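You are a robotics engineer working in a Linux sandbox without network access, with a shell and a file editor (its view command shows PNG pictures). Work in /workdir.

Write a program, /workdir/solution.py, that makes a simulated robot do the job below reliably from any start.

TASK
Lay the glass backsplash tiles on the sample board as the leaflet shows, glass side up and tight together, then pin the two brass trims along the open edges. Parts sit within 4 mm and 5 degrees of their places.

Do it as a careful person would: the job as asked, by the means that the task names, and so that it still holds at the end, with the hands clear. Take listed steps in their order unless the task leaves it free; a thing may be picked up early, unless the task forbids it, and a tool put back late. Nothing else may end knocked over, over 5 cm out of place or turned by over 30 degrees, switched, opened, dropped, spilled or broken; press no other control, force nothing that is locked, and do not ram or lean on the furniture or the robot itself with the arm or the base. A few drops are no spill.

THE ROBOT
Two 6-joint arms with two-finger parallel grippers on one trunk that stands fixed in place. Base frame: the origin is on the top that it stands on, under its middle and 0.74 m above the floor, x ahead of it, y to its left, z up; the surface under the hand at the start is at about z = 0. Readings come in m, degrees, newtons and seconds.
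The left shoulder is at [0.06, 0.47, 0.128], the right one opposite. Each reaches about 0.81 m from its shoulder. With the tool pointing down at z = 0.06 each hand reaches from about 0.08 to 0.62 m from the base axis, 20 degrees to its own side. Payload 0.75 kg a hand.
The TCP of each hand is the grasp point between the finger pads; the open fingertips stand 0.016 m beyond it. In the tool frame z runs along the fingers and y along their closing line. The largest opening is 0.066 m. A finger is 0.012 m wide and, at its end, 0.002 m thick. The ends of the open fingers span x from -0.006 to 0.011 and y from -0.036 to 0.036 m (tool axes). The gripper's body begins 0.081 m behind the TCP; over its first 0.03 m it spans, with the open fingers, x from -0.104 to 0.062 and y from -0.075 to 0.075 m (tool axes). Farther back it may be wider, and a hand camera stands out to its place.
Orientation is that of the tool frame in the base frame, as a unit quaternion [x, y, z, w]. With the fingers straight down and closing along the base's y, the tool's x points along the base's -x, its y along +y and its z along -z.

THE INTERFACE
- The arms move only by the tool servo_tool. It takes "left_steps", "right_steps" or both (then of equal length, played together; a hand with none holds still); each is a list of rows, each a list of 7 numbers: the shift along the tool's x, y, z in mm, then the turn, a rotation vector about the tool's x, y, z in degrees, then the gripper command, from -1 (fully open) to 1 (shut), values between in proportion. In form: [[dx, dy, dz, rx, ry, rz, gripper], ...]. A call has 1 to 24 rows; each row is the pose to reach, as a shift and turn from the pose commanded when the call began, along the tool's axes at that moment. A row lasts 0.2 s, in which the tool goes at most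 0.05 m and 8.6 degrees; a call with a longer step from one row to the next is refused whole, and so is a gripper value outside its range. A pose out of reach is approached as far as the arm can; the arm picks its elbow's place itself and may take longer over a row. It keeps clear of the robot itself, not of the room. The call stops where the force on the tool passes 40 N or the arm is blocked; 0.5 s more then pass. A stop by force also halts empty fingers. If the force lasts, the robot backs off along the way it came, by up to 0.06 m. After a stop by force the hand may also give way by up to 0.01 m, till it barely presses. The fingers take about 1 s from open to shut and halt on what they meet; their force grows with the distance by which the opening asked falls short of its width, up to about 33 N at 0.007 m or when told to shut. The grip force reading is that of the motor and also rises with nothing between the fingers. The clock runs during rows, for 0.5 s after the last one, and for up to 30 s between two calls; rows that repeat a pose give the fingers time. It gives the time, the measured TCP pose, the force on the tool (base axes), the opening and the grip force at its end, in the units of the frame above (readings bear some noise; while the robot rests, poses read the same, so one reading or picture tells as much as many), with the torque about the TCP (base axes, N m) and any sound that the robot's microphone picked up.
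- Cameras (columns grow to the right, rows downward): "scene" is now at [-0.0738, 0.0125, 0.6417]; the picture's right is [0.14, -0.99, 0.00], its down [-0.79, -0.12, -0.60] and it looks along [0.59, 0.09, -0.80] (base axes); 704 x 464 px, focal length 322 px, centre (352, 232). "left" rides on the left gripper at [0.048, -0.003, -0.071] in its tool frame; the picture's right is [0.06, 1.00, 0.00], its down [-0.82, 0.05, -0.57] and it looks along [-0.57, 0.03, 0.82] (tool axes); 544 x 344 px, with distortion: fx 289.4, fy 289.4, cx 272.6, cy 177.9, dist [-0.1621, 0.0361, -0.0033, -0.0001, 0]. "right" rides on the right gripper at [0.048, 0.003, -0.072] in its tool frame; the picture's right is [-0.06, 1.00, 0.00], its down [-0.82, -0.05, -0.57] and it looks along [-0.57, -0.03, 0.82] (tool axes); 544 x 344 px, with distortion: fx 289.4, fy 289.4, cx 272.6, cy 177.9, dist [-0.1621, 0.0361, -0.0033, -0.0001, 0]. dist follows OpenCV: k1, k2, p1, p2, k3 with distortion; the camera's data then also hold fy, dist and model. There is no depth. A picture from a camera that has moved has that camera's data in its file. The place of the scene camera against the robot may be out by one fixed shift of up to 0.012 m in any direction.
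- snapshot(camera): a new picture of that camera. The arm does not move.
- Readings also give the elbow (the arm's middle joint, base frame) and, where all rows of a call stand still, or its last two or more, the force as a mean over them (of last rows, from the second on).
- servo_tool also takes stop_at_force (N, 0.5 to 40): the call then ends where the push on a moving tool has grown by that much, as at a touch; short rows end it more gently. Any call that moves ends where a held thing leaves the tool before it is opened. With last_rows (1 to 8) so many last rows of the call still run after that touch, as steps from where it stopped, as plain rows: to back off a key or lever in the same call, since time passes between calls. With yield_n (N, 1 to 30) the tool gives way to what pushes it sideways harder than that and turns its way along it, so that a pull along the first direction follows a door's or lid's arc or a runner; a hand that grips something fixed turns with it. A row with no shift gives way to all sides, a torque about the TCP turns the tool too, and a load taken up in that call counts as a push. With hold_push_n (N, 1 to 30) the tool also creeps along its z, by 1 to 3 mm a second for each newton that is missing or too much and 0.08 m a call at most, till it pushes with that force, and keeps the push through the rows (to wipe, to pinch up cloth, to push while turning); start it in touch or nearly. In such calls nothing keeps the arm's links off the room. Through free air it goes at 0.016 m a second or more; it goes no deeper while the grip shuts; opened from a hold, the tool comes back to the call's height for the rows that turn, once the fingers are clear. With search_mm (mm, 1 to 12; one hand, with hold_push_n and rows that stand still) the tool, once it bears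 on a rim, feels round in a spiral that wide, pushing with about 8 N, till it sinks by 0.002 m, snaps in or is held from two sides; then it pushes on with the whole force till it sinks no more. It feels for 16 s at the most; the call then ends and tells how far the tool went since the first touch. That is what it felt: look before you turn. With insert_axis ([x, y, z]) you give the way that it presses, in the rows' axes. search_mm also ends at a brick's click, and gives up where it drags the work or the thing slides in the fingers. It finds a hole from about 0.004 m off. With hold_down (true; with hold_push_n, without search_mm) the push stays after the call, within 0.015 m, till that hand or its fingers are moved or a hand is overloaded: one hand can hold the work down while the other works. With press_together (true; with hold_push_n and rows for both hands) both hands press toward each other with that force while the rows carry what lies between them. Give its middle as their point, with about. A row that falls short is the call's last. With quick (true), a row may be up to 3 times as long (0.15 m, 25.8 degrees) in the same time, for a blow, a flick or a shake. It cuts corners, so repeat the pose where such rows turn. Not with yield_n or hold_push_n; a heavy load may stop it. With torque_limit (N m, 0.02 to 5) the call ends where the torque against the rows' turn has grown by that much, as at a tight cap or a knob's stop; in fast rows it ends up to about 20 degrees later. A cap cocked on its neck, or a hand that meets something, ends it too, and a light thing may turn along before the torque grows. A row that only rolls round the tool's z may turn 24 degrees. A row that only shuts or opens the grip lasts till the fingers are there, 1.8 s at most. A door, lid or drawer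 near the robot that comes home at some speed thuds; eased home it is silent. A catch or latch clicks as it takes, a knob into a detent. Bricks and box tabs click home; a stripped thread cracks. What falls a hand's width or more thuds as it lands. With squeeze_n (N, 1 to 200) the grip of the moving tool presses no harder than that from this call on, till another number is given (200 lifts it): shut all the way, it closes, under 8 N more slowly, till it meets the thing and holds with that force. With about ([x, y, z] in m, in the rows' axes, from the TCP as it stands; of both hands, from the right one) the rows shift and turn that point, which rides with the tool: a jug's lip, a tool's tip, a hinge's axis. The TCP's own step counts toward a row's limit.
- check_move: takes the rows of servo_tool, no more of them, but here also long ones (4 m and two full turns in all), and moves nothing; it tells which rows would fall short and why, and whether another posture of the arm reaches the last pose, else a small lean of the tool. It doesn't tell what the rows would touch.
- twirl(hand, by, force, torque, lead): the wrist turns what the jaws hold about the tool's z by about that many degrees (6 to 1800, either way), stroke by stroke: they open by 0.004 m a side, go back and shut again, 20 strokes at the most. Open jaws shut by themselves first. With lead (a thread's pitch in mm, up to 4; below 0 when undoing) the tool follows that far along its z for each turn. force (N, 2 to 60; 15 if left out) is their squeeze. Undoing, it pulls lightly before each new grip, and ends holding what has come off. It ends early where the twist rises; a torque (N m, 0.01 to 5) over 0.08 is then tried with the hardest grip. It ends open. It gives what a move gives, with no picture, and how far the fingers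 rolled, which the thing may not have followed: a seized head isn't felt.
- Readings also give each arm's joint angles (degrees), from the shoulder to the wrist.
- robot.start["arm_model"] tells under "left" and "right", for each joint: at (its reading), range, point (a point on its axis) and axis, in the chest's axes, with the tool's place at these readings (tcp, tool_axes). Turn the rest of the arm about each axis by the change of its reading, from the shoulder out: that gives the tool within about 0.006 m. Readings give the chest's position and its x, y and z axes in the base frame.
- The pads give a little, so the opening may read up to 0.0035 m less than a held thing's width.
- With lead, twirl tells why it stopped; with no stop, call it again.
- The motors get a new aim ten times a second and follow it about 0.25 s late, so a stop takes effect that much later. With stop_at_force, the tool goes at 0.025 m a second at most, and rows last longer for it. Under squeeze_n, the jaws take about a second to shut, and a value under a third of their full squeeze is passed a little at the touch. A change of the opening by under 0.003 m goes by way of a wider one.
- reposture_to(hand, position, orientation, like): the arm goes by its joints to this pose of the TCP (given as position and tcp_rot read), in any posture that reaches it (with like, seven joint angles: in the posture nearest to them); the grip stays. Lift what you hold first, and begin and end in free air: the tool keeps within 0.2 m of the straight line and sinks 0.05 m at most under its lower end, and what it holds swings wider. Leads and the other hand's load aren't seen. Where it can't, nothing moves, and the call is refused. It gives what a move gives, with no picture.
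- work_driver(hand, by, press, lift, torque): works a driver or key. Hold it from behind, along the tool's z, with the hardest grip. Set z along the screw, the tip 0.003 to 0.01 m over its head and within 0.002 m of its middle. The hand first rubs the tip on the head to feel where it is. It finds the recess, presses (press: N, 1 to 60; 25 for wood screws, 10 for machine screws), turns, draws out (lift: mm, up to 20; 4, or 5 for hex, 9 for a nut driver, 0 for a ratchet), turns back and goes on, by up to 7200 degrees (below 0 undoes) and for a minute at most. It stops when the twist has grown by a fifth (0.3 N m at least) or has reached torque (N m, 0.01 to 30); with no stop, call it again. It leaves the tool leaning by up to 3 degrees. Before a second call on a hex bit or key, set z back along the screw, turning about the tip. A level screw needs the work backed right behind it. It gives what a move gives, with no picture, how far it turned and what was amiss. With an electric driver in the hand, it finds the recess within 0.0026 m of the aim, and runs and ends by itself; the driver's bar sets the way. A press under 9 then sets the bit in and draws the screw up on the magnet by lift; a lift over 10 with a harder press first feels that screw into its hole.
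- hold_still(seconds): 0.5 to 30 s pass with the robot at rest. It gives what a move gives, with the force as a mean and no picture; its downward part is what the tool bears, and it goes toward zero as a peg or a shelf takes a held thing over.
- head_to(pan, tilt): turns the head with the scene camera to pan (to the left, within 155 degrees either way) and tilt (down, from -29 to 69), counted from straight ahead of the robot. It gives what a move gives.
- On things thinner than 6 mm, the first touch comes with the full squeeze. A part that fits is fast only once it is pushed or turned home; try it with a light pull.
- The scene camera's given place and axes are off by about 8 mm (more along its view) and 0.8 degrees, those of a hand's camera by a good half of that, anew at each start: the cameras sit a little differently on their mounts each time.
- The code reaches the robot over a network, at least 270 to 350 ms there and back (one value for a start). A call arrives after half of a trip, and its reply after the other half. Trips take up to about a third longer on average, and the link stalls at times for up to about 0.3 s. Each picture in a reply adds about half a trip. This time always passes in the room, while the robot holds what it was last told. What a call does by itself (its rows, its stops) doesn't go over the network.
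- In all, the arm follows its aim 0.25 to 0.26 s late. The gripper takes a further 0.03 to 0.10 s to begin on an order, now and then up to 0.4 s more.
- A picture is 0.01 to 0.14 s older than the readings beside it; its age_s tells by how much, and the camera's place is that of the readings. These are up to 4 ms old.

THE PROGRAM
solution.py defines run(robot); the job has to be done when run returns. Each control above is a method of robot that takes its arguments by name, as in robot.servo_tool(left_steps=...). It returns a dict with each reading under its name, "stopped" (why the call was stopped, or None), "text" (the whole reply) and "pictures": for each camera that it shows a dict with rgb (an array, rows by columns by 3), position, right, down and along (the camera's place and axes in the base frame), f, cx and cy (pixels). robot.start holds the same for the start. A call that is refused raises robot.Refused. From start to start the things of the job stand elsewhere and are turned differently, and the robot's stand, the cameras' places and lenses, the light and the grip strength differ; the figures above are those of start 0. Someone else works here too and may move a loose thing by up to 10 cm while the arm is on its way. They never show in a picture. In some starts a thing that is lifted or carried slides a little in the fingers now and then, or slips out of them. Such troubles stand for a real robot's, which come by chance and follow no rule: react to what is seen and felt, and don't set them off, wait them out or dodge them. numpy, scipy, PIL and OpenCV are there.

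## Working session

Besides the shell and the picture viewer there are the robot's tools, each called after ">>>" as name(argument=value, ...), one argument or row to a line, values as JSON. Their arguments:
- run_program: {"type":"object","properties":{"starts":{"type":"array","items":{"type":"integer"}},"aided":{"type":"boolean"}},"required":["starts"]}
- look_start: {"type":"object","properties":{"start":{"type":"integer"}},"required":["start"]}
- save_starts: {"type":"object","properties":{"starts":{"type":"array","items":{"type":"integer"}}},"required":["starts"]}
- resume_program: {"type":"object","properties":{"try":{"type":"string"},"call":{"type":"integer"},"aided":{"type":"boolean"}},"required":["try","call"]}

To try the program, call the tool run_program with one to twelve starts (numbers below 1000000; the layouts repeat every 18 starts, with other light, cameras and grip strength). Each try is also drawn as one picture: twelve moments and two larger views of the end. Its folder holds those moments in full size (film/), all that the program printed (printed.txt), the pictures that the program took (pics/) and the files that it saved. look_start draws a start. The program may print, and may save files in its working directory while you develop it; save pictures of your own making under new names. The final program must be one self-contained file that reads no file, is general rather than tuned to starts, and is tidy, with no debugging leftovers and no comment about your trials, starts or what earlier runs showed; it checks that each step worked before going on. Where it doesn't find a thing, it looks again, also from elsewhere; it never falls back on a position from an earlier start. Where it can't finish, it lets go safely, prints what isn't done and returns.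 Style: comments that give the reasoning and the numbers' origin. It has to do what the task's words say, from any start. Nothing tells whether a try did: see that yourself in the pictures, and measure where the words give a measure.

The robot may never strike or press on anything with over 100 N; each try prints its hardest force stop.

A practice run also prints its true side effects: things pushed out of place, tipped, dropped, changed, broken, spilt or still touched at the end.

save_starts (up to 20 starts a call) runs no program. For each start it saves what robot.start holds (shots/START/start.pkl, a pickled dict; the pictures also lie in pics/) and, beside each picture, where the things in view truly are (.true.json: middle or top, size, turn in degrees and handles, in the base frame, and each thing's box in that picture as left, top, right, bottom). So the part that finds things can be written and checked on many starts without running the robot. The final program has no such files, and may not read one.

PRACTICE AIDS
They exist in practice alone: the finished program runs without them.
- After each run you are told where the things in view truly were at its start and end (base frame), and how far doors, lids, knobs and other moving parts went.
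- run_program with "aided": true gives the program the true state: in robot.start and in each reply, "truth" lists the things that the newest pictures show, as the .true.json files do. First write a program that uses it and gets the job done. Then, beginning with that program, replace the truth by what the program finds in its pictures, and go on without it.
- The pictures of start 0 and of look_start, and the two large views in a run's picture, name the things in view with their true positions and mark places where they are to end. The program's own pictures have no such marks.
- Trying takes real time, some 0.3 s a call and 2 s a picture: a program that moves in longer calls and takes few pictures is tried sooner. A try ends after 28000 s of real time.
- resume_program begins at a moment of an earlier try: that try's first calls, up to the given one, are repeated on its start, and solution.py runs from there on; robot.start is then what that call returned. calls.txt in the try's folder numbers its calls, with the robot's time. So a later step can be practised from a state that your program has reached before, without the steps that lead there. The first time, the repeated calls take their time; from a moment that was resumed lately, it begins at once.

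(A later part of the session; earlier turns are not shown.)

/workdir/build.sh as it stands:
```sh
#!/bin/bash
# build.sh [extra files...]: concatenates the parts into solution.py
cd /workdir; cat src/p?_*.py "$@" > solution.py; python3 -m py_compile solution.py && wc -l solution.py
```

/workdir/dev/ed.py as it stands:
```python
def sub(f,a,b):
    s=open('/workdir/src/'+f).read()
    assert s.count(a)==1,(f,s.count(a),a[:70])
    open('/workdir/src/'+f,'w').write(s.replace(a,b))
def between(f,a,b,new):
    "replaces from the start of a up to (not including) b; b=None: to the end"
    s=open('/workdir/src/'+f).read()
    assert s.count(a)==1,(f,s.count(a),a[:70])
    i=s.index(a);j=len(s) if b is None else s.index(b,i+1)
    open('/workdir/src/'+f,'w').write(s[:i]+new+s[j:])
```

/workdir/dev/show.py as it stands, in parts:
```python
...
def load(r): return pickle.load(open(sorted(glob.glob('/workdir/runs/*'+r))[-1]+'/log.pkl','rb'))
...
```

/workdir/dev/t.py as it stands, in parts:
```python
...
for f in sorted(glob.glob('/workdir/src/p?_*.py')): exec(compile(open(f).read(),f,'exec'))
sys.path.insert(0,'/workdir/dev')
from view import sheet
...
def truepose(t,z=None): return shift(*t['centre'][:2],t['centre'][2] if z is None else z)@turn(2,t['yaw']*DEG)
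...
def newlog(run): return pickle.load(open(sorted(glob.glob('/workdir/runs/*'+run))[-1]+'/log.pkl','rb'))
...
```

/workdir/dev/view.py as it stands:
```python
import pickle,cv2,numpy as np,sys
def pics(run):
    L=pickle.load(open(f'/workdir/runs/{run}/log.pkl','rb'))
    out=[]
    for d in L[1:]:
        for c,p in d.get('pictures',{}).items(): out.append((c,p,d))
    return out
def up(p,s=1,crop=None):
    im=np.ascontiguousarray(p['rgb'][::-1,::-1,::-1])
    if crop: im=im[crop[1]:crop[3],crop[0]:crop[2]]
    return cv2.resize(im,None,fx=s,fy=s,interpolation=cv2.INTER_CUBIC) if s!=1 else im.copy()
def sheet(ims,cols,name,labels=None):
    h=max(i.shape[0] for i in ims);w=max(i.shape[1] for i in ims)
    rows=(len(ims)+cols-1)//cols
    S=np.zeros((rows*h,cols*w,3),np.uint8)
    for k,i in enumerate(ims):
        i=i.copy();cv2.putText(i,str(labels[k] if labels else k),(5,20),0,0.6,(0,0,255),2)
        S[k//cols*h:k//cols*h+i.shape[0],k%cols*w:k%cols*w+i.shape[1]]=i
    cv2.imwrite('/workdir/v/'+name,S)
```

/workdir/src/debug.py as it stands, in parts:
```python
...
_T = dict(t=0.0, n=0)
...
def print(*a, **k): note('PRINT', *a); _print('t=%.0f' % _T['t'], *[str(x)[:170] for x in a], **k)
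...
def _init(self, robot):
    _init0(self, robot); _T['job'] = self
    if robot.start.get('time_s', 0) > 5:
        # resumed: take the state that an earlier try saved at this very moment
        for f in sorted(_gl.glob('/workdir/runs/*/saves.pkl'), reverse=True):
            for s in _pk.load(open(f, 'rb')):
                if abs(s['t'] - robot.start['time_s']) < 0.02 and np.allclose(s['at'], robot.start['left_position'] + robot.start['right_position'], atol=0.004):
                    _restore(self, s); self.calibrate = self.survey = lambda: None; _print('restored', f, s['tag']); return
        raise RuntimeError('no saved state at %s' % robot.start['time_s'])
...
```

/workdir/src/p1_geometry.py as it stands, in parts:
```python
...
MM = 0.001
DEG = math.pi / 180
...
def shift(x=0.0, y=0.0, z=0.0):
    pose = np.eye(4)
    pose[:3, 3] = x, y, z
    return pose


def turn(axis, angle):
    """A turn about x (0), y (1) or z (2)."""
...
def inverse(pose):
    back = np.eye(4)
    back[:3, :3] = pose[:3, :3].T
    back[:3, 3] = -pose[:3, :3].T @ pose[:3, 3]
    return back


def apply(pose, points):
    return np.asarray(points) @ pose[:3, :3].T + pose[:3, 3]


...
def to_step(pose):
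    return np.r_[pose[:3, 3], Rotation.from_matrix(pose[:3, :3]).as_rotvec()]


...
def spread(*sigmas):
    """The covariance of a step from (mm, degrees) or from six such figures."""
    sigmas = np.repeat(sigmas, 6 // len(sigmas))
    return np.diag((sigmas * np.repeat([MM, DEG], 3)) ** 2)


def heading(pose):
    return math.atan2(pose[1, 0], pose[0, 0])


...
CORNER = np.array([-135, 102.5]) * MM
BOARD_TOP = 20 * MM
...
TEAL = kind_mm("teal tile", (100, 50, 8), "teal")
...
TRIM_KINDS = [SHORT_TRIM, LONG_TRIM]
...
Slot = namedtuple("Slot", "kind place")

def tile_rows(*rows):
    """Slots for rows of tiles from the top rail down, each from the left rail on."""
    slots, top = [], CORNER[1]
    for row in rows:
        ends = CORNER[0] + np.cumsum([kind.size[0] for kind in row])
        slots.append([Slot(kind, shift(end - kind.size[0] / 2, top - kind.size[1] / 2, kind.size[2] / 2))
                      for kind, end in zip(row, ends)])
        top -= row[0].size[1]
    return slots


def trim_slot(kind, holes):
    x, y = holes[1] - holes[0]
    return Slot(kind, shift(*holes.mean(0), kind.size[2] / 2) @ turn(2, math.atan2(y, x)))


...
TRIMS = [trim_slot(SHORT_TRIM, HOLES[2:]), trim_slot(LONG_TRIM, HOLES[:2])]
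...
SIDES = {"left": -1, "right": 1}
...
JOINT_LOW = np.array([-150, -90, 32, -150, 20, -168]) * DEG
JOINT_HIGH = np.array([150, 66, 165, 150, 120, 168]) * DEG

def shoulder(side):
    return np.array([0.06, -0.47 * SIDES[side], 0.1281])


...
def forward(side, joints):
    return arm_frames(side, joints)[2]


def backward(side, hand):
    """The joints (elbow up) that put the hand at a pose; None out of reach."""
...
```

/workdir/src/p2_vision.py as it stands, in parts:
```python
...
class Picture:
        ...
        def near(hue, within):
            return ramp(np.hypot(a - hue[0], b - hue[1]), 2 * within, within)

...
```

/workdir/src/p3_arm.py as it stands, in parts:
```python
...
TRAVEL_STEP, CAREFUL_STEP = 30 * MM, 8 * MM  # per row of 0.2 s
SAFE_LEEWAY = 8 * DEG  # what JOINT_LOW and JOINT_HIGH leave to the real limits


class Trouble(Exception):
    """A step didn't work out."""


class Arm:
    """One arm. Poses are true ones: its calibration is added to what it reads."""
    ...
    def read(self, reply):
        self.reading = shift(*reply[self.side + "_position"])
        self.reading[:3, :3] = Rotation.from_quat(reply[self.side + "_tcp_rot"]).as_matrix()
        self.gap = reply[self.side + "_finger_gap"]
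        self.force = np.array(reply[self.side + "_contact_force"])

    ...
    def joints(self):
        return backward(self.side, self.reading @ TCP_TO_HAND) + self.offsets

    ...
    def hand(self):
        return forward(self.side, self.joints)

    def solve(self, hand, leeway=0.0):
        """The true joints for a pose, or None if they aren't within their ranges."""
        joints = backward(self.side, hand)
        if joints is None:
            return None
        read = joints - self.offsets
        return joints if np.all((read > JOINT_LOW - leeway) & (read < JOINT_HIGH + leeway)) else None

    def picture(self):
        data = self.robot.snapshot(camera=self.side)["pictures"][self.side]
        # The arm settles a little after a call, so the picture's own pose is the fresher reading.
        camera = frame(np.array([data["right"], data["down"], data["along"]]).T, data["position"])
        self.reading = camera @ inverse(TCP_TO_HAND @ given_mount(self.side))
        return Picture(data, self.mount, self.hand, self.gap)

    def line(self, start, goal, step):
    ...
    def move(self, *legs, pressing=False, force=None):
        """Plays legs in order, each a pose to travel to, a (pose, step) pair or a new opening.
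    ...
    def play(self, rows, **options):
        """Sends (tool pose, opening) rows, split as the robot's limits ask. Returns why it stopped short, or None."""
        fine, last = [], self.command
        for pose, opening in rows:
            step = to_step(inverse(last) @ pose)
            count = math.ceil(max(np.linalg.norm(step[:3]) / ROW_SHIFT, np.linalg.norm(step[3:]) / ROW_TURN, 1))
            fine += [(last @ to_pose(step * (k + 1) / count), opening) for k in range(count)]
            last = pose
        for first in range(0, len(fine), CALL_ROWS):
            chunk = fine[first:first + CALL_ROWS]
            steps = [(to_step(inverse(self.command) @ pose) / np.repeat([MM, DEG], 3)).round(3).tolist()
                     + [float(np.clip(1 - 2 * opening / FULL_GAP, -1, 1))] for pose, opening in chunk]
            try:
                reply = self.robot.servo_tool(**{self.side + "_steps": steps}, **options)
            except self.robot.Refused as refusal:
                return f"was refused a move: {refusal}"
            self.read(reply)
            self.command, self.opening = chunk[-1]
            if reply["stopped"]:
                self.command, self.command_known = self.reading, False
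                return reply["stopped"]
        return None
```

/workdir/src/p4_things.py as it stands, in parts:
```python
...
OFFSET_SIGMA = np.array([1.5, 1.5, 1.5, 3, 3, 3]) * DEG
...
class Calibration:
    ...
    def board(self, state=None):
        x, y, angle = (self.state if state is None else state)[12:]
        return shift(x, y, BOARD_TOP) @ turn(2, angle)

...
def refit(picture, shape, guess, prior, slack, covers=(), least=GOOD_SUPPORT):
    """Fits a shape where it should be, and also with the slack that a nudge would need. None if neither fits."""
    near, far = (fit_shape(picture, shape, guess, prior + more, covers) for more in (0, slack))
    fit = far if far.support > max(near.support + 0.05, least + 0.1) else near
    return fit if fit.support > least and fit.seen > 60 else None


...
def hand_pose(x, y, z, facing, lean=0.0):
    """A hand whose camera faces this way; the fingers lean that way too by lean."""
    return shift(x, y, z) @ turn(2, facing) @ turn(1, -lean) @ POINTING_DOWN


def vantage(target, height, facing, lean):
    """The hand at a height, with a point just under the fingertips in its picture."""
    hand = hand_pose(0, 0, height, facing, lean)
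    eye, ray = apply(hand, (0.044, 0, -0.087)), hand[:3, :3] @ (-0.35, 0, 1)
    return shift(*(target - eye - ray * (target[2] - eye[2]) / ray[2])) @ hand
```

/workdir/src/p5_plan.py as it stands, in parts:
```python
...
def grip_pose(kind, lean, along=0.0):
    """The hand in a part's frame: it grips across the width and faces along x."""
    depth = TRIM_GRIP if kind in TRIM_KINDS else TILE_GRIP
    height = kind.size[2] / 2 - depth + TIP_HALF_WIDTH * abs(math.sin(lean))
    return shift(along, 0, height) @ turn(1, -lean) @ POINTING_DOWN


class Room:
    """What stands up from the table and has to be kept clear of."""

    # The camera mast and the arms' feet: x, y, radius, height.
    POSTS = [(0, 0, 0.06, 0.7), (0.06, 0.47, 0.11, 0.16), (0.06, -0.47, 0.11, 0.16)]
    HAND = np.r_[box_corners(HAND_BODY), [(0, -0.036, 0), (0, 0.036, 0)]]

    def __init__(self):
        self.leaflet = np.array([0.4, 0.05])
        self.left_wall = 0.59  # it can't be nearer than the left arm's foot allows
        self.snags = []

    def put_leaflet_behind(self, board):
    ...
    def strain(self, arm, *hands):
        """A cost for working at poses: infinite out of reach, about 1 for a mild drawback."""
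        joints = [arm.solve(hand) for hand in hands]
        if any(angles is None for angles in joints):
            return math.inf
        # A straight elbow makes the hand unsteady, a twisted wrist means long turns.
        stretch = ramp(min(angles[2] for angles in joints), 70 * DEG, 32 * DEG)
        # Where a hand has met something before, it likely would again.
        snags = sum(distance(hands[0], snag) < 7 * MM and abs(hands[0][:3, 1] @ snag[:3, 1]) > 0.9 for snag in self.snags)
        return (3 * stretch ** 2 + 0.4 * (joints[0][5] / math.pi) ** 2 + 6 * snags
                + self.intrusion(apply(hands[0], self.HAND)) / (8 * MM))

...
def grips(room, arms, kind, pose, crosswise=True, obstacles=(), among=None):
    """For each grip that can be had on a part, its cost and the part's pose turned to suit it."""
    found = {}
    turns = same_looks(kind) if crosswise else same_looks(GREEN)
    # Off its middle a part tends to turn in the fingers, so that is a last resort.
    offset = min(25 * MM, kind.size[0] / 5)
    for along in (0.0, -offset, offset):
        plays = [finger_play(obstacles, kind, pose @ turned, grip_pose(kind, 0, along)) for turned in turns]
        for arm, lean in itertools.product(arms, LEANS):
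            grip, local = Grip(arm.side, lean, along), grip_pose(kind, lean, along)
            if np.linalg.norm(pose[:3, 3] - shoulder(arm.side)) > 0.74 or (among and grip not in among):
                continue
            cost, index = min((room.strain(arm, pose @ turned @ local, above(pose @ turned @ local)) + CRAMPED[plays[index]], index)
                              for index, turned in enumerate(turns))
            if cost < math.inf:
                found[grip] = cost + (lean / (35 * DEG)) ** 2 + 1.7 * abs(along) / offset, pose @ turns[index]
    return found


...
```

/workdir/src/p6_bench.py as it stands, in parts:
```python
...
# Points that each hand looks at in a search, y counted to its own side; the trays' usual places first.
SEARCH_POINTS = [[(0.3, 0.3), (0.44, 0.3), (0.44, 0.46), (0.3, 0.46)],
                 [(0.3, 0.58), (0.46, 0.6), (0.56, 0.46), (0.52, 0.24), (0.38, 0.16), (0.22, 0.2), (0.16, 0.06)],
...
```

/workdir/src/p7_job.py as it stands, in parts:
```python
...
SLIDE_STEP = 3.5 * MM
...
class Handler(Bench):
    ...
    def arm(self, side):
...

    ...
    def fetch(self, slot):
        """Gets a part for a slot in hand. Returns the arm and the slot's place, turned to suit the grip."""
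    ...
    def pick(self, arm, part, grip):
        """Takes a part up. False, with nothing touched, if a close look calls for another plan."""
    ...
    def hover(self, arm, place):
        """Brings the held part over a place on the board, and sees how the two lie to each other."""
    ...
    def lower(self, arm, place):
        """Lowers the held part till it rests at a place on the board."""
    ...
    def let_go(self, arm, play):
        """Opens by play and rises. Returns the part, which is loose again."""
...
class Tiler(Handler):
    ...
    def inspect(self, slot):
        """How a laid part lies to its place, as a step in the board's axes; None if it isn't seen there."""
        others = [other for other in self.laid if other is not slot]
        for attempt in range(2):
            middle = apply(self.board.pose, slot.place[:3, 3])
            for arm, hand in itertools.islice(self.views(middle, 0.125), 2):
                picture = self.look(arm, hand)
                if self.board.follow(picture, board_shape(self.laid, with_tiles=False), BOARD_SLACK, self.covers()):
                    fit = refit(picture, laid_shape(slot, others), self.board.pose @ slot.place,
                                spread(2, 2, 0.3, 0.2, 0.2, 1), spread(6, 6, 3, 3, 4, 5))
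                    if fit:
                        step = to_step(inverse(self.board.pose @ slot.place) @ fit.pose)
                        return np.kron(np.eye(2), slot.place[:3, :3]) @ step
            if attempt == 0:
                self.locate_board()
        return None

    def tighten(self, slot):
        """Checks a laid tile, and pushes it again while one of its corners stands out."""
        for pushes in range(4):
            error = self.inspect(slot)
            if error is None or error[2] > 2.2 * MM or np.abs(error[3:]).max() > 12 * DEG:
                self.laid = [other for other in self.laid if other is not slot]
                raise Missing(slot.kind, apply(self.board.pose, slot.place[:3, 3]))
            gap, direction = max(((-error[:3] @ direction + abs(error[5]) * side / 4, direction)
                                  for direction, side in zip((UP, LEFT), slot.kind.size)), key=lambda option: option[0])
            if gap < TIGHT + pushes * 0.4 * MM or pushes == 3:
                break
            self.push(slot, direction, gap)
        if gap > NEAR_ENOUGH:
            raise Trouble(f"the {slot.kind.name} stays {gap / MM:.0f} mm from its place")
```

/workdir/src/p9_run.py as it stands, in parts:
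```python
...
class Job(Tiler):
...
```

```bash
cd /workdir; export OMP_NUM_THREADS=1; cp -r src old/src_014; cat > /tmp/e.py <<'E'
import sys;sys.path.insert(0,'/workdir/dev')
from ed import *
between('p1_geometry.py','def tile_rows','def trim_slot','''def tile_rows(*rows):
    """Slots for rows of tiles from the top rail down, each from the left rail on."""
    slots, top = [], CORNER[1]
    for row in rows:
        # Pushed tight, each tile takes up half a millimetre less than its nominal size.
        lengths, width = np.array([kind.size[0] for kind in row]) - 0.5 * MM, row[0].size[1] - 0.5 * MM
        middles = CORNER[0] + np.cumsum(lengths) - lengths / 2
        slots.append([Slot(kind, shift(x, top - width / 2, kind.size[2] / 2)) for kind, x in zip(row, middles)])
        top -= width
    return slots


''')
sub('p3_arm.py','''SAFE_LEEWAY = 8 * DEG  # what JOINT_LOW and JOINT_HIGH leave to the real limits
''','''SAFE_LEEWAY = 8 * DEG  # what JOINT_LOW and JOINT_HIGH leave to the real limits
# The robot keeps the gripper off the arm's own foot. By check_move, that comes to keeping
# the fingers' roots 131 mm from its axis, give or take 9 mm, while they are lower than its top.
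FINGER_ROOTS, FOOT_RADIUS, FOOT_TOP = np.array([(-6, -38, -64), (-6, 38, -64)]) * MM, 0.144, 0.17
''')
sub('p3_arm.py','''        read = joints - self.offsets
        return joints if np.all((read > JOINT_LOW - leeway) & (read < JOINT_HIGH + leeway)) else None
''','''        read = joints - self.offsets
        if not np.all((read > JOINT_LOW - leeway) & (read < JOINT_HIGH + leeway)):
            return None
        if np.linalg.norm(hand[:3, 3] - shoulder(self.side)) < 0.28:
            roots = apply(forward(self.side, read), FINGER_ROOTS)
            out = np.linalg.norm(roots[:, :2] - shoulder(self.side)[:2], axis=1)
            if np.any((out < FOOT_RADIUS - 0.1 * leeway) & (roots[:, 2] < FOOT_TOP)):
                return None
        return joints
''')
sub('p3_arm.py','''            if reply["stopped"]:
                self.command, self.command_known = self.reading, False
                return reply["stopped"]
''','''            if reply["stopped"] or "out of reach" in reply["text"]:
                self.command, self.command_known = self.reading, False
                return reply["stopped"] or "fell short of its goal"
''')
sub('p4_things.py','''    fit = far if far.support > max(near.support + 0.05, least + 0.1) else near
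''','''    # The far fit mustn't win merely by hiding a part of its outline.
    better = far.support > max(near.support + 0.05, least + 0.1) and (far.seen > 0.85 * near.seen or near.support < least)
    fit = far if better else near
''')
sub('p5_plan.py','(0.06, 0.47, 0.11, 0.16), (0.06, -0.47, 0.11, 0.16)]','(0.06, 0.47, 0.085, 0.16), (0.06, -0.47, 0.085, 0.16)]')
sub('p5_plan.py','''    # Off its middle a part tends to turn in the fingers, so that is a last resort.
    offset = min(25 * MM, kind.size[0] / 5)
    for along in (0.0, -offset, offset):
''','''    # Off its middle a part tends to turn in the fingers, so that is a last resort. Trims are too heavy for much of it.
    offset = min(25 * MM, kind.size[0] / 5)
    for along in offset * np.array([0, -1, 1, -1.8, 1.8][:3 if kind in TRIM_KINDS else 5]):
''')
sub('p7_job.py','''spread(2, 2, 0.3, 0.2, 0.2, 1), spread(6, 6, 3, 3, 4, 5))''','''spread(2, 2, 0.3, 0.2, 0.2, 1), spread(6, 6, 0, 0, 0, 5))''')
sub('p7_job.py','''            if error is None or error[2] > 2.2 * MM or np.abs(error[3:]).max() > 12 * DEG:
''','''            if error is None or abs(error[5]) > 12 * DEG:
''')
E
python3 /tmp/e.py; cat > /tmp/a.py <<'E'
exec(open('/workdir/dev/t.py').read())
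class R: start=pickle.load(open('/workdir/shots/3/start.pkl','rb'))
arms=[Arm(R,s) for s in SIDES];room=Room();room.left_wall=.65;rng=np.random.default_rng(0)
for s in (3,4,8,11,16,9):
    T=json.load(open(f'/workdir/shots/{s}/pics/000_scene.true.json'))['things']
    t=[t for t in T if t['name']=='teal tile'][0];out=[]
    for k in range(6):
        arms[0].offsets=rng.normal(size=6)*OFFSET_SIGMA
        g=grips(room,arms,TEAL,truepose(t));b=min(g,key=lambda k:g[k][0]) if g else None
        out.append(b and '%d:%.1f l%.0f a%.0f'%(len(g),g[b][0],b.lean/DEG,b.along*1e3))
    print(s,out)
arms[0].offsets*=0
for x,y in((.21,.42),(.22,.47),(.2,.55),(.2,.33)):
  for f in (0,-50,50,-90,90):
    o=np.array([x,y,.024])-shoulder('left')
    print(x,y,f,[round(float(room.strain(arms[0],vantage(np.array([x,y,.024]),.18,math.atan2(o[1],o[0])+f*DEG,l*DEG))),1) for l in(-15,-5,5,15)])
E
python3 /tmp/a.py
```

```text
3 ['3:3.3 l-16 a36', None, None, None, None, '2:3.5 l-23 a36']
4 ['2:3.5 l-23 a36', '35:0.1 l0 a0', '10:1.9 l-16 a20', None, '40:0.1 l0 a0', '21:0.2 l-16 a0']
8 ['18:0.3 l-16 a0', '5:2.1 l-23 a20', '8:2.1 l-23 a20', '8:2.1 l-23 a20', '3:3.3 l-16 a36', '10:2.0 l-16 a20']
11 ['17:0.4 l-23 a0', '40:0.1 l0 a0', '24:0.2 l-16 a0', '10:1.9 l-16 a20', '40:0.1 l0 a0', '38:0.1 l0 a0']
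16 ['12:10.1 l8 a-36', '30:5.8 l0 a-20', '34:5.1 l23 a20', '40:3.7 l8 a0', '40:3.7 l8 a0', '10:11.2 l23 a-20']
9 ['40:0.0 l0 a0', '40:0.0 l0 a0', '40:0.0 l0 a0', '39:0.0 l0 a0', '36:0.0 l0 a0', '39:0.0 l0 a0']
0.21 0.42 0 [0.0, 0.0, 0.0, 0.0]
0.21 0.42 -50 [0.0, 0.0, 0.1, 0.1]
0.21 0.42 50 [0.0, 0.0, 0.1, 0.1]
0.21 0.42 -90 [0.1, 0.1, 0.2, 0.2]
0.21 0.42 90 [0.1, 0.1, 0.2, 0.2]
0.22 0.47 0 [0.0, 0.0, 0.0, 0.0]
0.22 0.47 -50 [0.0, 0.0, 0.1, 4.1]
0.22 0.47 50 [0.0, 0.0, 0.1, 0.1]
0.22 0.47 -90 [0.1, 0.1, 0.2, 3.8]
0.22 0.47 90 [0.1, 0.1, 0.2, 0.2]
0.2 0.55 0 [6.5, 3.4, 0.3, 0.0]
0.2 0.55 -50 [0.1, 1.9, 4.1, 6.7]
0.2 0.55 50 [8.8, 2.7, 0.1, 0.1]
0.2 0.55 -90 [0.1, 3.5, 8.9, 15.2]
0.2 0.55 90 [9.7, 4.3, 0.2, 0.2]
0.2 0.33 0 [0.0, 0.0, 0.0, 0.0]
0.2 0.33 -50 [0.0, 0.0, 0.1, 0.1]
0.2 0.33 50 [0.0, 0.0, 0.1, 0.1]
0.2 0.33 -90 [0.1, 0.1, 0.1, 0.2]
0.2 0.33 90 [0.1, 0.1, 0.1, 0.2]
```

```bash
cd /workdir; export OMP_NUM_THREADS=1; cat > /tmp/a.py <<'E'
exec(open('/workdir/dev/t.py').read())
for f in sorted(glob.glob('/workdir/runs/01[24]*/saves.pkl')):
    S=pickle.load(open(f,'rb'))[-1]
    for side,a in zip(SIDES,S['arms']):
        h=hand_pose(.22,-.445*SIDES[side],.024,90*DEG);j=backward(side,h);r=forward(side,j-a['offsets'])
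        print(f[14:25],side[0],a['offsets']/DEG,'tip',(r[:3,3]-h[:3,3])*1e3,'root',(apply(r,(0,0,-.064))-apply(h,(0,0,-.064)))*1e3)
E
python3 /tmp/a.py; grep -n "pick" runs/014_start3/notes.txt | head -3;  python3 dev/show.py 014_start3 103,104,109,111 2 1.3 nodots
```

```text
012_start0/ l [ 0.16 -0.03 -0.14 -0.63  0.92  1.62] tip [ 2.71  1.06 -0.64] root [ 1.79  0.63 -0.65]
012_start0/ r [ 0.25  0.31 -0.45 -0.7   2.48  0.23] tip [ 6.36  2.47 -0.88] root [ 3.9   1.43 -0.94]
012_start10 l [-2.17  0.48 -1.02  1.26 -5.11  2.01] tip [-24.65   4.42  -1.75] root [-18.27   5.02  -2.07]
012_start10 r [-2.87 -0.49  0.38  2.8   1.88  4.14] tip [9.54 2.23 0.55] root [7.04 4.1  0.47]
012_start15 l [-0.64  0.3  -0.5   0.62 -0.32  1.95] tip [-3.92  0.44 -1.18] root [-3.28  0.92 -1.19]
012_start15 r [ 0.02  0.    0.03 -1.04  0.25 -2.95] tip [0.31 3.17 0.07] root [0.16 2.22 0.06]
012_start2/ l [-1.83  0.73 -0.81  4.35  0.34 -3.66] tip [-3.36 -7.38 -0.69] root [-3.37 -3.55 -0.81]
012_start2/ r [ 0.51  0.29 -0.67 -0.93  1.64 -2.12] tip [ 1.53  1.58 -1.95] root [ 0.28  0.55 -1.97]
012_start3/ l [ 2.26 -0.66 -0.01 -4.67  0.29  1.39] tip [ 1.26  7.27 -1.72] root [ 0.88  3.18 -1.85]
012_start3/ r [ 0.63 -0.24  0.09 -0.17 -2.28 -0.11] tip [-8.12 -2.67 -0.09] root [-5.41 -2.36 -0.15]
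012_start6/ l [-0.94  0.2  -0.11  2.4  -1.78  1.16] tip [-7.17 -3.8   0.45] root [-5.09 -1.86  0.39]
012_start6/ r [ 1.27  0.35 -0.38 -3.01 -1.31 -0.57] tip [-7.81  4.3  -0.49] root [-5.95  1.88 -0.57]
014_start0/ l [ 0.16 -0.07 -0.07 -0.64  0.9   1.58] tip [ 3.01  1.03 -0.49] root [ 2.1   0.59 -0.5 ]
014_start0/ r [ 0.24  0.33 -0.49 -0.68  2.52  0.18] tip [ 6.27  2.4  -0.98] root [ 3.78  1.37 -1.04]
014_start10 l [-2.16  0.52 -1.1   1.23 -5.04  2.09] tip [-24.91   4.52  -2.  ] root [-18.57   5.11  -2.32]
014_start10 r [-2.86 -0.51  0.41  2.79  1.86  4.21] tip [9.68 2.28 0.63] root [7.19 4.14 0.55]
014_start15 l [-0.46  0.24 -0.44  0.63 -0.3   2.04] tip [-3.58 -0.12 -1.08] root [-2.96  0.37 -1.08]
014_start15 r [-0.02  0.27 -0.14 -0.97  0.01 -3.07] tip [-1.24  2.8   0.13] root [-1.25  1.94  0.13]
014_start2/ l [-1.85  0.75 -0.83  4.33  0.37 -3.67] tip [-3.3  -7.25 -0.7 ] root [-3.34 -3.44 -0.81]
014_start2/ r [ 0.52  0.26 -0.63 -0.9   1.63 -2.1 ] tip [ 1.77  1.49 -1.85] root [ 0.51  0.48 -1.87]
014_start3/ l [ 2.21 -0.62 -0.05 -4.66  0.3   1.35] tip [ 1.07  7.42 -1.81] root [ 0.7   3.35 -1.94]
014_start3/ r [ 0.66 -0.26  0.13 -0.19 -2.27 -0.07] tip [-7.82 -2.64 -0.  ] root [-5.15 -2.35 -0.06]
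6:59 t=152 p24 pick True left green tile [378. 440.  30.] lean -16 gap 48.7
11:81 t=201 p29 pick True left green tile [459. 436.  31.] lean -8 gap 49.0
16:103 t=251 p34 pick True left green half tile [374. 318.  29.] lean 0 gap 48.5
```

View /workdir/v/a.png

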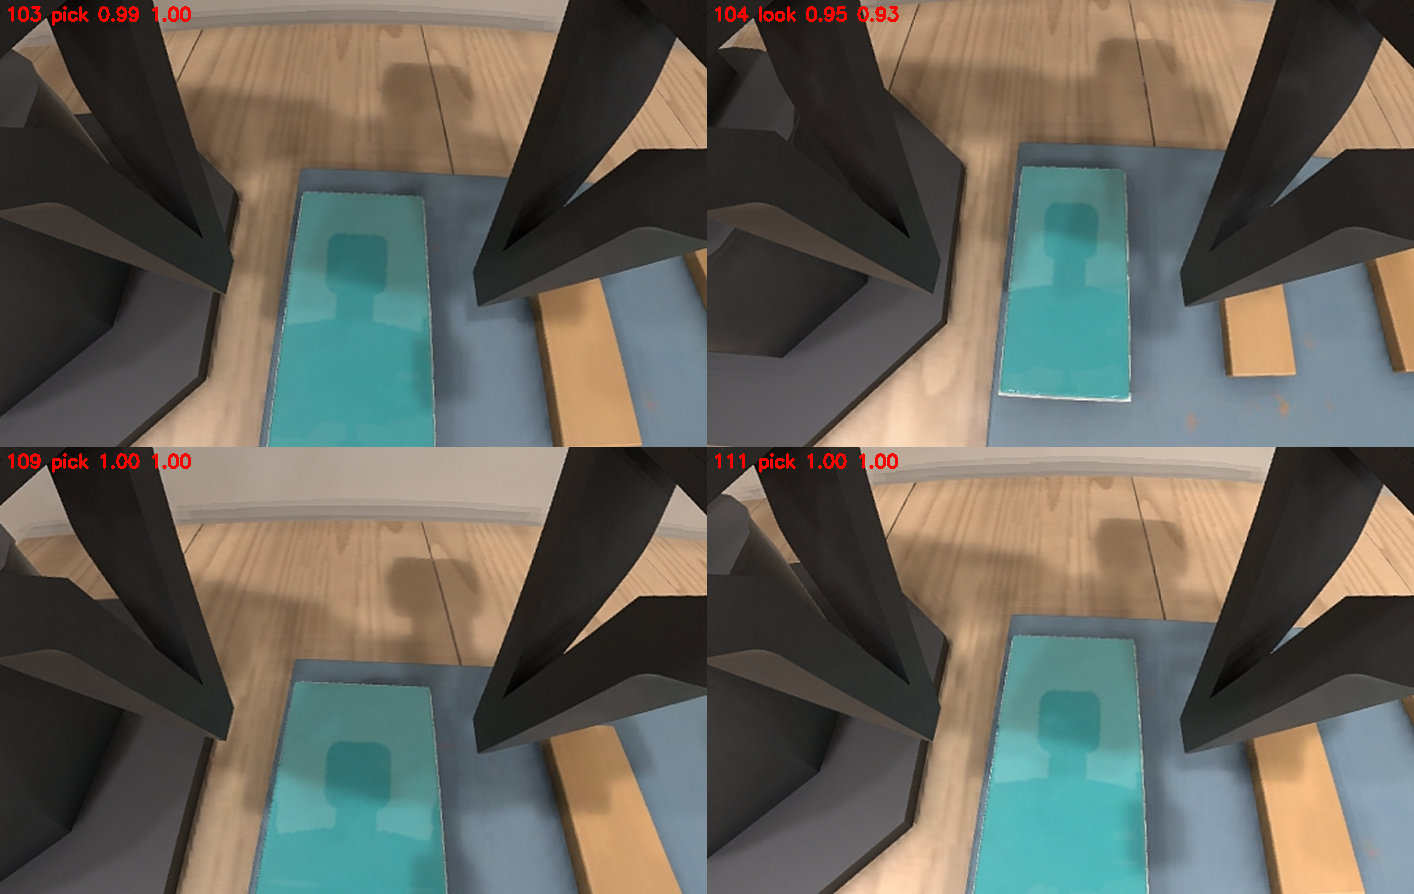

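```bash
cd /workdir; export OMP_NUM_THREADS=1; cat > /tmp/e.py <<'E'
import sys;sys.path.insert(0,'/workdir/dev')
from ed import *
between('p3_arm.py',"# The robot keeps the gripper off","\n\nclass Trouble",'')
between('p3_arm.py','''        if not np.all((read > JOINT_LOW - leeway)''','''    def picture(self)''','''        return joints if np.all((read > JOINT_LOW - leeway) & (read < JOINT_HIGH + leeway)) else None

''')
sub('p5_plan.py','''
    def __init__(self):
        self.leaflet''','''    # The robot keeps the gripper off the arm's own foot. By check_move, that comes to keeping the
    # fingers' roots 131 mm from its axis, give or take 9 mm. Cost sets in with 8 mm more for errors.
    FINGER_ROOTS, FOOT_RADIUS, FOOT_TOP = np.array([(-6, -38, -64), (-6, 38, -64)]) * MM, 0.148, 0.17

    def __init__(self):
        self.leaflet''')
sub('p5_plan.py','''        return (3 * stretch ** 2 + 0.4 * (joints[0][5] / math.pi) ** 2 + 6 * snags
''','''        crowding = 0.0
        if np.linalg.norm(hands[0][:3, 3] - shoulder(arm.side)) < 0.28:
            roots = apply(forward(arm.side, joints[0] - arm.offsets), self.FINGER_ROOTS)
            inside = self.FOOT_RADIUS - np.linalg.norm(roots[:, :2] - shoulder(arm.side)[:2], axis=1)
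            crowding = np.max(inside * (roots[:, 2] < self.FOOT_TOP), initial=0) / (2.5 * MM)
        return (3 * stretch ** 2 + 0.4 * (joints[0][5] / math.pi) ** 2 + 6 * snags + crowding
''')
sub('p5_plan.py','[0, -1, 1, -1.8, 1.8]','[0, -1, 1, -2, 2]')
sub('p1_geometry.py','JOINT_HIGH = np.array([150, 66, 165, 150, 120, 168])','JOINT_HIGH = np.array([150, 66, 165, 150, 120, 168])')
sub('p6_bench.py','[[(0.3, 0.3), (0.44, 0.3), (0.44, 0.46), (0.3, 0.46)],','[[(0.3, 0.3), (0.44, 0.3), (0.44, 0.46), (0.3, 0.48), (0.2, 0.44)],')
E
python3 /tmp/e.py; cat > /tmp/a.py <<'E'
exec(open('/workdir/dev/t.py').read())
class R: start=pickle.load(open('/workdir/shots/3/start.pkl','rb'))
arms=[Arm(R,s) for s in SIDES];room=Room();room.left_wall=.65;rng=np.random.default_rng(0)
offs=[pickle.load(open(f'/workdir/runs/012_start{k}/saves.pkl','rb'))[-1]['arms'][0]['offsets'] for k in (0,10,15,2,3,6)]
for s in (3,4,8,11,16,9):
    T=json.load(open(f'/workdir/shots/{s}/pics/000_scene.true.json'))['things']
    t=[t for t in T if t['name']=='teal tile'][0];out=[]
    for k in range(6):
        arms[0].offsets=offs[k]
        g=grips(room,arms,TEAL,truepose(t));b=min(g,key=lambda k:g[k][0]) if g else None
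        h=g[b][1]@grip_pose(TEAL,b.lean,b.along);ro=apply(forward('left',backward('left',h)-offs[k]),Room.FINGER_ROOTS)
        out.append(b and '%.1f l%.0f a%.0f r%.0f'%(g[b][0],b.lean/DEG,b.along*1e3,np.hypot(ro[:,0]-.06,ro[:,1]-.47).min()*1e3))
    print(s,out)
E
python3 /tmp/a.py
```

```text
3 ['3.6 l-16 a40 r148', '10.0 l-23 a40 r133', '4.3 l-23 a40 r147', '5.7 l-23 a40 r143', '3.6 l-16 a40 r149', '5.1 l-23 a40 r145']
4 ['3.6 l-16 a40 r150', '9.6 l-23 a40 r134', '3.9 l-23 a40 r148', '5.4 l-23 a40 r144', '2.7 l-23 a20 r147', '4.8 l-23 a40 r146']
8 ['2.1 l-23 a20 r148', '6.6 l-23 a40 r141', '3.6 l-16 a40 r151', '3.6 l-16 a40 r149', '2.1 l-23 a20 r150', '3.6 l-16 a40 r149']
11 ['0.2 l-16 a0 r150', '3.0 l-23 a20 r146', '0.4 l-23 a0 r148', '1.8 l-8 a20 r150', '0.2 l-16 a0 r150', '1.3 l-23 a0 r146']
16 ['5.0 l16 a0 r149', '9.4 l0 a-40 r145', '6.7 l8 a-20 r152', '5.7 l16 a0 r146', '5.0 l16 a0 r149', '6.7 l8 a-20 r150']
9 ['0.0 l0 a0 r190', '0.0 l0 a0 r171', '0.0 l0 a0 r186', '0.0 l0 a0 r186', '0.0 l0 a0 r185', '0.0 l0 a0 r185']
```

```bash
cd /workdir; export OMP_NUM_THREADS=1; cat > /tmp/a.py <<'E'
exec(open('/workdir/dev/t.py').read())
for s in range(18):
    T={}
    for f in glob.glob(f'/workdir/shots/{s}/pics/*.true.json'):
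        for t in json.load(open(f))['things']: T[t['name']]=t
    print(s,'B',T['sample board']['centre'][:2],T['sample board']['yaw'],*[(k[:5],T[k]['centre'],T[k]['yaw'],T[k]['tilt'],T[k]['foot_top_z']) for k in ('short brass trim','long brass trim') if k in T])
print(T['long brass trim'])
E
python3 /tmp/a.py; ls runs/014_start0/film; sed -n 1,200p dev/explib.py | head -5; ls dev/e7.py; cat dev/e7.py | head -90
```

```text
0 B [0.367, 0.111] -79.0 ('short', [0.339, -0.294, 0.026], -23.0, 0, [0.014, 0.037]) ('long ', [0.345, -0.397, 0.012], 174.0, 0, [0.0, 0.023])
1 B [0.313, 0.116] -94.0 ('short', [0.283, -0.242, 0.028], -2.0, 0, [0.016, 0.039]) ('long ', [0.226, -0.336, 0.012], -179.0, 0, [0.0, 0.023])
2 B [0.386, 0.012] -91.0 ('long ', [0.339, -0.41, 0.028], -5.0, 0, [0.016, 0.039])
3 B [0.315, 0.076] -166.0 ('short', [0.271, -0.303, 0.021], 162.0, 4, [0.002, 0.039]) ('long ', [0.333, -0.417, 0.012], -2.0, 180, [0.0, 0.023])
4 B [0.302, 0.061] -98.0 ('short', [0.238, -0.435, 0.012], -19.0, 0, [0.0, 0.023]) ('long ', [0.237, -0.351, 0.028], -1.0, 0, [0.016, 0.039])
5 B [0.35, 0.096] -86.0 ('short', [0.31, -0.316, 0.028], -5.0, 0, [0.016, 0.039]) ('long ', [0.156, -0.139, 0.012], 76.0, 0, [0.0, 0.023])
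6 B [0.379, 0.07] -6.0 ('short', [0.347, -0.34, 0.028], 1.0, 0, [0.016, 0.039]) ('long ', [0.385, -0.459, 0.019], 145.0, 4, [-0.002, 0.039])
7 B [0.305, 0.076] 9.0 ('short', [0.352, -0.311, 0.026], -178.0, 0, [0.014, 0.037]) ('long ', [0.28, -0.405, 0.019], -29.0, 4, [-0.002, 0.039])
8 B [0.33, -0.065] -90.0 ('short', [0.336, -0.431, 0.028], -2.0, 0, [0.016, 0.039]) ('long ', [0.268, -0.514, 0.019], 25.0, 4, [-0.002, 0.039])
9 B [0.344, 0.001] 175.0 ('short', [0.31, -0.344, 0.028], 1.0, 0, [0.016, 0.039]) ('long ', [0.34, -0.448, 0.012], 6.0, 180, [0.0, 0.023])
10 B [0.409, 0.051] -86.0 ('short', [0.302, -0.393, 0.012], -5.0, 0, [0.0, 0.023]) ('long ', [0.195, -0.13, 0.012], 74.0, 0, [0.0, 0.023])
11 B [0.322, 0.055] -85.0 ('short', [0.371, -0.324, 0.028], -2.0, 0, [0.016, 0.039]) ('long ', [0.311, -0.433, 0.019], -30.0, 4, [-0.002, 0.039])
12 B [0.302, 0.107] -4.0 ('short', [0.332, -0.312, 0.028], -3.0, 0, [0.016, 0.039]) ('long ', [0.375, -0.435, 0.019], -144.0, 4, [-0.002, 0.039])
13 B [0.288, 0.045] 88.0 ('short', [0.342, -0.461, 0.012], 153.0, 0, [0.0, 0.023]) ('long ', [0.336, -0.38, 0.028], 9.0, 0, [0.016, 0.039])
14 B [0.251, 0.063] -166.0 ('short', [0.343, -0.311, 0.028], 12.0, 0, [0.016, 0.039]) ('long ', [0.353, -0.36, 0.028], 12.0, 0, [0.016, 0.039])
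15 B [0.371, 0.106] 90.0 ('short', [0.386, -0.291, 0.028], -4.0, 0, [0.016, 0.039]) ('long ', [0.408, -0.414, 0.014], -160.0, 3, [-0.001, 0.029])
16 B [0.347, 0.159] -86.0 ('short', [0.242, -0.255, 0.02], 29.0, 6, [0.001, 0.039]) ('long ', [0.17, -0.029, 0.012], -86.0, 0, [0.0, 0.023])
17 B [0.31, 0.061] -16.0 ('short', [0.351, -0.337, 0.028], -9.0, 0, [0.016, 0.039]) ('long ', [0.384, -0.443, 0.019], -154.0, 4, [-0.002, 0.039])
{'name': 'long brass trim', 'centre': [0.384, -0.443, 0.019], 'size': [0.262, 0.012, 0.023], 'yaw': -154.0, 'tilt': 4, 'foot_top_z': [-0.002, 0.039]}
00_0s.png
01_46s.png
02_86s.png
03_127s.png
04_183s.png
05_261s.png
06_415s.png
07_574s.png
08_752s.png
09_883s.png
10_1033s.png
11_1152s.png
import numpy as np, pickle, time, os, math
from scipy.spatial.transform import Rotation as Rot
def T(R,p):
    M=np.eye(4);M[:3,:3]=R;M[:3,3]=p;return M
def inv(M):
dev/e7.py
def run(robot):
    L=_pk.load(open('/workdir/runs/010_start4/log.pkl','rb'));p=L['pics'][23];F=[f for f in L['fits'] if f['pic']==23]
    a=Arm(robot,'right');a.offsets,a.mount=p['offsets'],p['mount'];a.opening=0.0
    hold=inverse(p['hand'])@F[0]['fit'][0];B=F[1]['fit'][0]
    P=shift(-.016,-.079,.007)
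    if abs(wrap(heading(B)-heading(a.hand@hold)))>1: P=P@turn(2,math.pi)
    S=B@P;now=a.hand@hold
    S=shift(0.226-0.228,0.0878-0.097,0)@shift(*(now[:2,3]-S[:2,3]),0)@S
    def rel(): return to_step(inverse(S)@a.hand@hold)*_U
    def truth():
        a.picture();return [(t['centre'],t['yaw'],t['tilt']) for t in _T['truth'] if 'long' in t['name'] or 'sample' in t['name']]
    for dx,dy,da in ((0,0,0),(2,0,0),(0,2,0),(-2.5,-1.5,0),(1,1,0.7),(0,0,-1.2)):
        def at(z): return S@shift(dx*MM,dy*MM,z*MM)@turn(2,da*DEG)@inverse(hold)
        a.move((shift(z=.014-rel()[2]*MM)@a.hand,.004));a.move(at(13));a.reach(at(12));note('--- over',rel())
        a.move((at(7),.002),pressing=True);note('down',rel(),a.force)
        r=robot.servo_tool(right_steps=[[0,0,0,0,0,0,1]]*2,hold_push_n=8,search_mm=4);a.read(r);a.command,a.command_known=a.reading,False
        note('search',rel(),a.force,a.gap,[l for l in r['text'].split('\n') if not l.startswith(('left','right_','chest','time','right j'))],truth())
```

```bash
cd /workdir; export OMP_NUM_THREADS=1; grep survey runs/014_start0/notes.txt runs/014_start15/notes.txt runs/014_start3/notes.txt | grep -o "\(short\|long\) bras[s ]*?* \[[^]]*\]" ; cat > dev/x_trim1.py <<'E'
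def _truth(j, slot):
    T = {t['name']: t for t in _T['truth']}
    t, b = T.get(slot.kind.name), T.get('sample board')
    if not t or not b: return 'no truth'
    B = shift(*b['centre'][:2], BOARD_TOP) @ turn(2, b['yaw'] * DEG)
    r = inverse(B @ slot.place) @ shift(*t['centre']) @ turn(2, t['yaw'] * DEG)
    return 'TRUE xy %s z %.0f yaw %.0f tilt %s ft %s B %s' % (r[:2, 3] * 1e3, t['centre'][2] * 1e3 - 23, (heading(r) / DEG + 90) % 180 - 90, t['tilt'], t['foot_top_z'], b['centre'][:2])
def _work(self):
    for slot in TRIMS:
        arm, place = self.fetch(slot)
        turned = inverse(slot.place) @ place
        trials = [(13.5, 2, 0), (13.5, 0, 0), (12.8, 2, 0), (15, 2, 0), (13.5, 2, 1), (13.5, 2, -1)]
        for k, (cage, bias, yaw) in enumerate(trials):
            hold = arm.load.hold
            def spot(x, y, z): return slot.place @ shift(x * MM, y * MM, z * MM) @ turn(2, yaw * DEG) @ turned
            def at(x, y, z): return self.board.pose @ spot(x, y, z) @ inverse(hold)
            def rel(): return to_step(inverse(self.board.pose @ slot.place) @ arm.hand @ hold @ inverse(turned)) * _U
            self.hover(arm, spot(-10, -4.5, 9)); hold = arm.load.hold
            self.lower(arm, spot(-10, -4.5, 9)); a = rel()
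            axes = (self.board.pose @ slot.place)[:3, :3]
            arm.move((at(2, -4.5, 9), SLIDE_STEP), force=axes @ (3, 0, 0)); b = rel()
            arm.move((arm.hand, SLIDE_STEP), pressing=True); c = rel()
            arm.picture(); t0 = _truth(self, slot)
            arm.move(cage * MM, pressing=True); g = arm.gap
            arm.move((at(c[0] + bias, 5, 7), 1 * MM), pressing=True); d = rel()
            arm.picture(); t1 = _truth(self, slot)
            print(slot.kind.name[:5], arm.side, (cage, bias, yaw), 'gap %.1f' % (g * 1e3), 'low', a[:3], 'butt', b[:3], 'ease', c[:3], 'swept', d[:3])
            print('   ', t0); print('   ', t1)
            part = self.let_go(arm, 12 * MM)
            part.pose = self.board.pose @ spot(0, 0, 0); part.covariance = spread(3, 3, 6, 2, 3, 2)
            if k == len(trials) - 1: break
            self.pick(arm, part, inverse(hold) if False else grip_pose(slot.kind, math.atan2(inverse(hold)[0, 2], -inverse(hold)[2, 2])))
        self.loose.remove(part); self.laid.append(slot)
Job.work = _work
E
./build.sh src/debug.py dev/x_trim1.py
```

```text
short brass [ 331 -291   14]
short brass? [ 346 -398   21]
short brass [ 387 -294   29]
long brass  [ 409 -418   18]
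short brass? [ 278 -302   24]
short brass [ 381 -413    3]
1904 solution.py
```

>>> resume_program(
  try="014_start0",
  call=472,
  aided=true,
)

```text
start 0: the program ran to its end; ended at 1138 s after 0 calls; force stops 0; side effects: none; picture: runs/017_start0/film.png
truly, at the start (base frame, m): sample board middle [0.367, 0.111, 0.017], turned -79.0 degrees; green tile middle [0.601, 0.578, 0.026], turned -88.0 degrees; green tile middle [0.521, 0.576, 0.026], turned -88.0 degrees; green half tile middle [0.524, 0.456, 0.026], turned -88.0 degrees; blue mosaic strip middle [0.367, -0.155, 0.026], turned -88.0 degrees; blue mosaic strip middle [0.422, -0.154, 0.026], turned -88.0 degrees; white half tile middle [0.444, 0.453, 0.026], turned -88.0 degrees; white tile middle [0.487, -0.149, 0.026], turned -88.0 degrees; white tile middle [0.441, 0.573, 0.026], turned -88.0 degrees; green tile middle [0.302, -0.154, 0.026], turned -88.0 degrees; teal tile middle [0.361, 0.571, 0.026], turned -88.0 degrees; teal half tile middle [0.604, 0.458, 0.026], turned -88.0 degrees; short brass trim middle [0.339, -0.294, 0.026], turned -23.0 degrees; long brass trim middle [0.345, -0.397, 0.012], turned 174.0 degrees; trim board middle [0.388, -0.207, 0.015], turned -88.0 degrees; tile board middle [0.492, 0.53, 0.011], turned -88.0 degrees
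truly, at the end (base frame, m): sample board middle [0.367, 0.111, 0.017], turned -79.0 degrees; green tile middle [0.446, 0.111, 0.024], turned 101.0 degrees; green tile middle [0.427, 0.209, 0.024], turned 101.0 degrees; green half tile middle [0.46, 0.038, 0.024], turned -169.0 degrees; blue mosaic strip middle [0.393, 0.19, 0.024], turned -79.0 degrees; blue mosaic strip middle [0.417, 0.068, 0.024], turned -79.0 degrees; white half tile middle [0.35, 0.22, 0.024], turned -169.0 degrees; white tile middle [0.383, 0.049, 0.024], turned -79.0 degrees; white tile middle [0.364, 0.146, 0.024], turned 101.0 degrees; green tile middle [0.306, 0.186, 0.024], turned -79.0 degrees; teal tile middle [0.325, 0.088, 0.024], turned 101.0 degrees; teal half tile middle [0.338, 0.015, 0.024], turned -169.0 degrees; short brass trim middle [0.339, -0.294, 0.026], turned -23.0 degrees; long brass trim middle [0.345, -0.397, 0.012], turned 174.0 degrees; trim board middle [0.388, -0.207, 0.015], turned -88.0 degrees; tile board middle [0.492, 0.53, 0.011], turned -88.0 degrees
Traceback (most recent call last):
  File "solution.py", line 1866, in run
    try: _run(_Spy(robot))
         ~~~~^^^^^^^^^^^^^
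  File "solution.py", line 1754, in run
    job = Job(robot)
  File "solution.py", line 1856, in _init
    raise RuntimeError('no saved state at %s' % robot.start['time_s'])
RuntimeError: no saved state at 1137.2

calls 0 pics 0 sim s 0.0 cpu 1
```

```bash
cd /workdir; export OMP_NUM_THREADS=1; python3 - <<'E'
s=open('src/debug.py').read()
s=s.replace("if abs(s['t'] - robot.start['time_s']) < 0.02 and np.allclose(s['at'], robot.start['left_position'] + robot.start['right_position'], atol=0.004):","if abs(s['t'] - robot.start['time_s']) < 0.04 * s['t'] + 5 and np.allclose(s['at'], robot.start['left_position'] + robot.start['right_position'], atol=0.0025):")
s=s.replace("for s in _pk.load(open(f, 'rb')):","for s in _pk.load(open(f, 'rb'))[::-1]:")
open('src/debug.py','w').write(s)
E
python3 - <<'E'
exec(open('/workdir/dev/t.py').read())
for r in ('014_start0','014_start3'):
    L=newlog(r);print([(i,p['side'][0],p['hand'][:2,3].round(2).tolist()) for i,p in enumerate(L['pics']) if 'survey' in p['where']])
E
python3 dev/show.py 014_start0 19,20,21,22,014_start3/19,20,21,22 3 0.95 nodots
```

```text
[(15, 'l', [0.3, 0.3]), (16, 'l', [0.44, 0.3]), (17, 'l', [0.44, 0.46]), (18, 'l', [0.3, 0.46]), (19, 'r', [0.3, -0.3]), (20, 'r', [0.44, -0.3]), (21, 'r', [0.44, -0.46]), (22, 'r', [0.3, -0.46])]
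[(15, 'l', [0.3, 0.3]), (16, 'l', [0.44, 0.3]), (17, 'l', [0.44, 0.46]), (18, 'l', [0.3, 0.46]), (19, 'r', [0.3, -0.3]), (20, 'r', [0.44, -0.3]), (21, 'r', [0.44, -0.46]), (22, 'r', [0.3, -0.46])]
```

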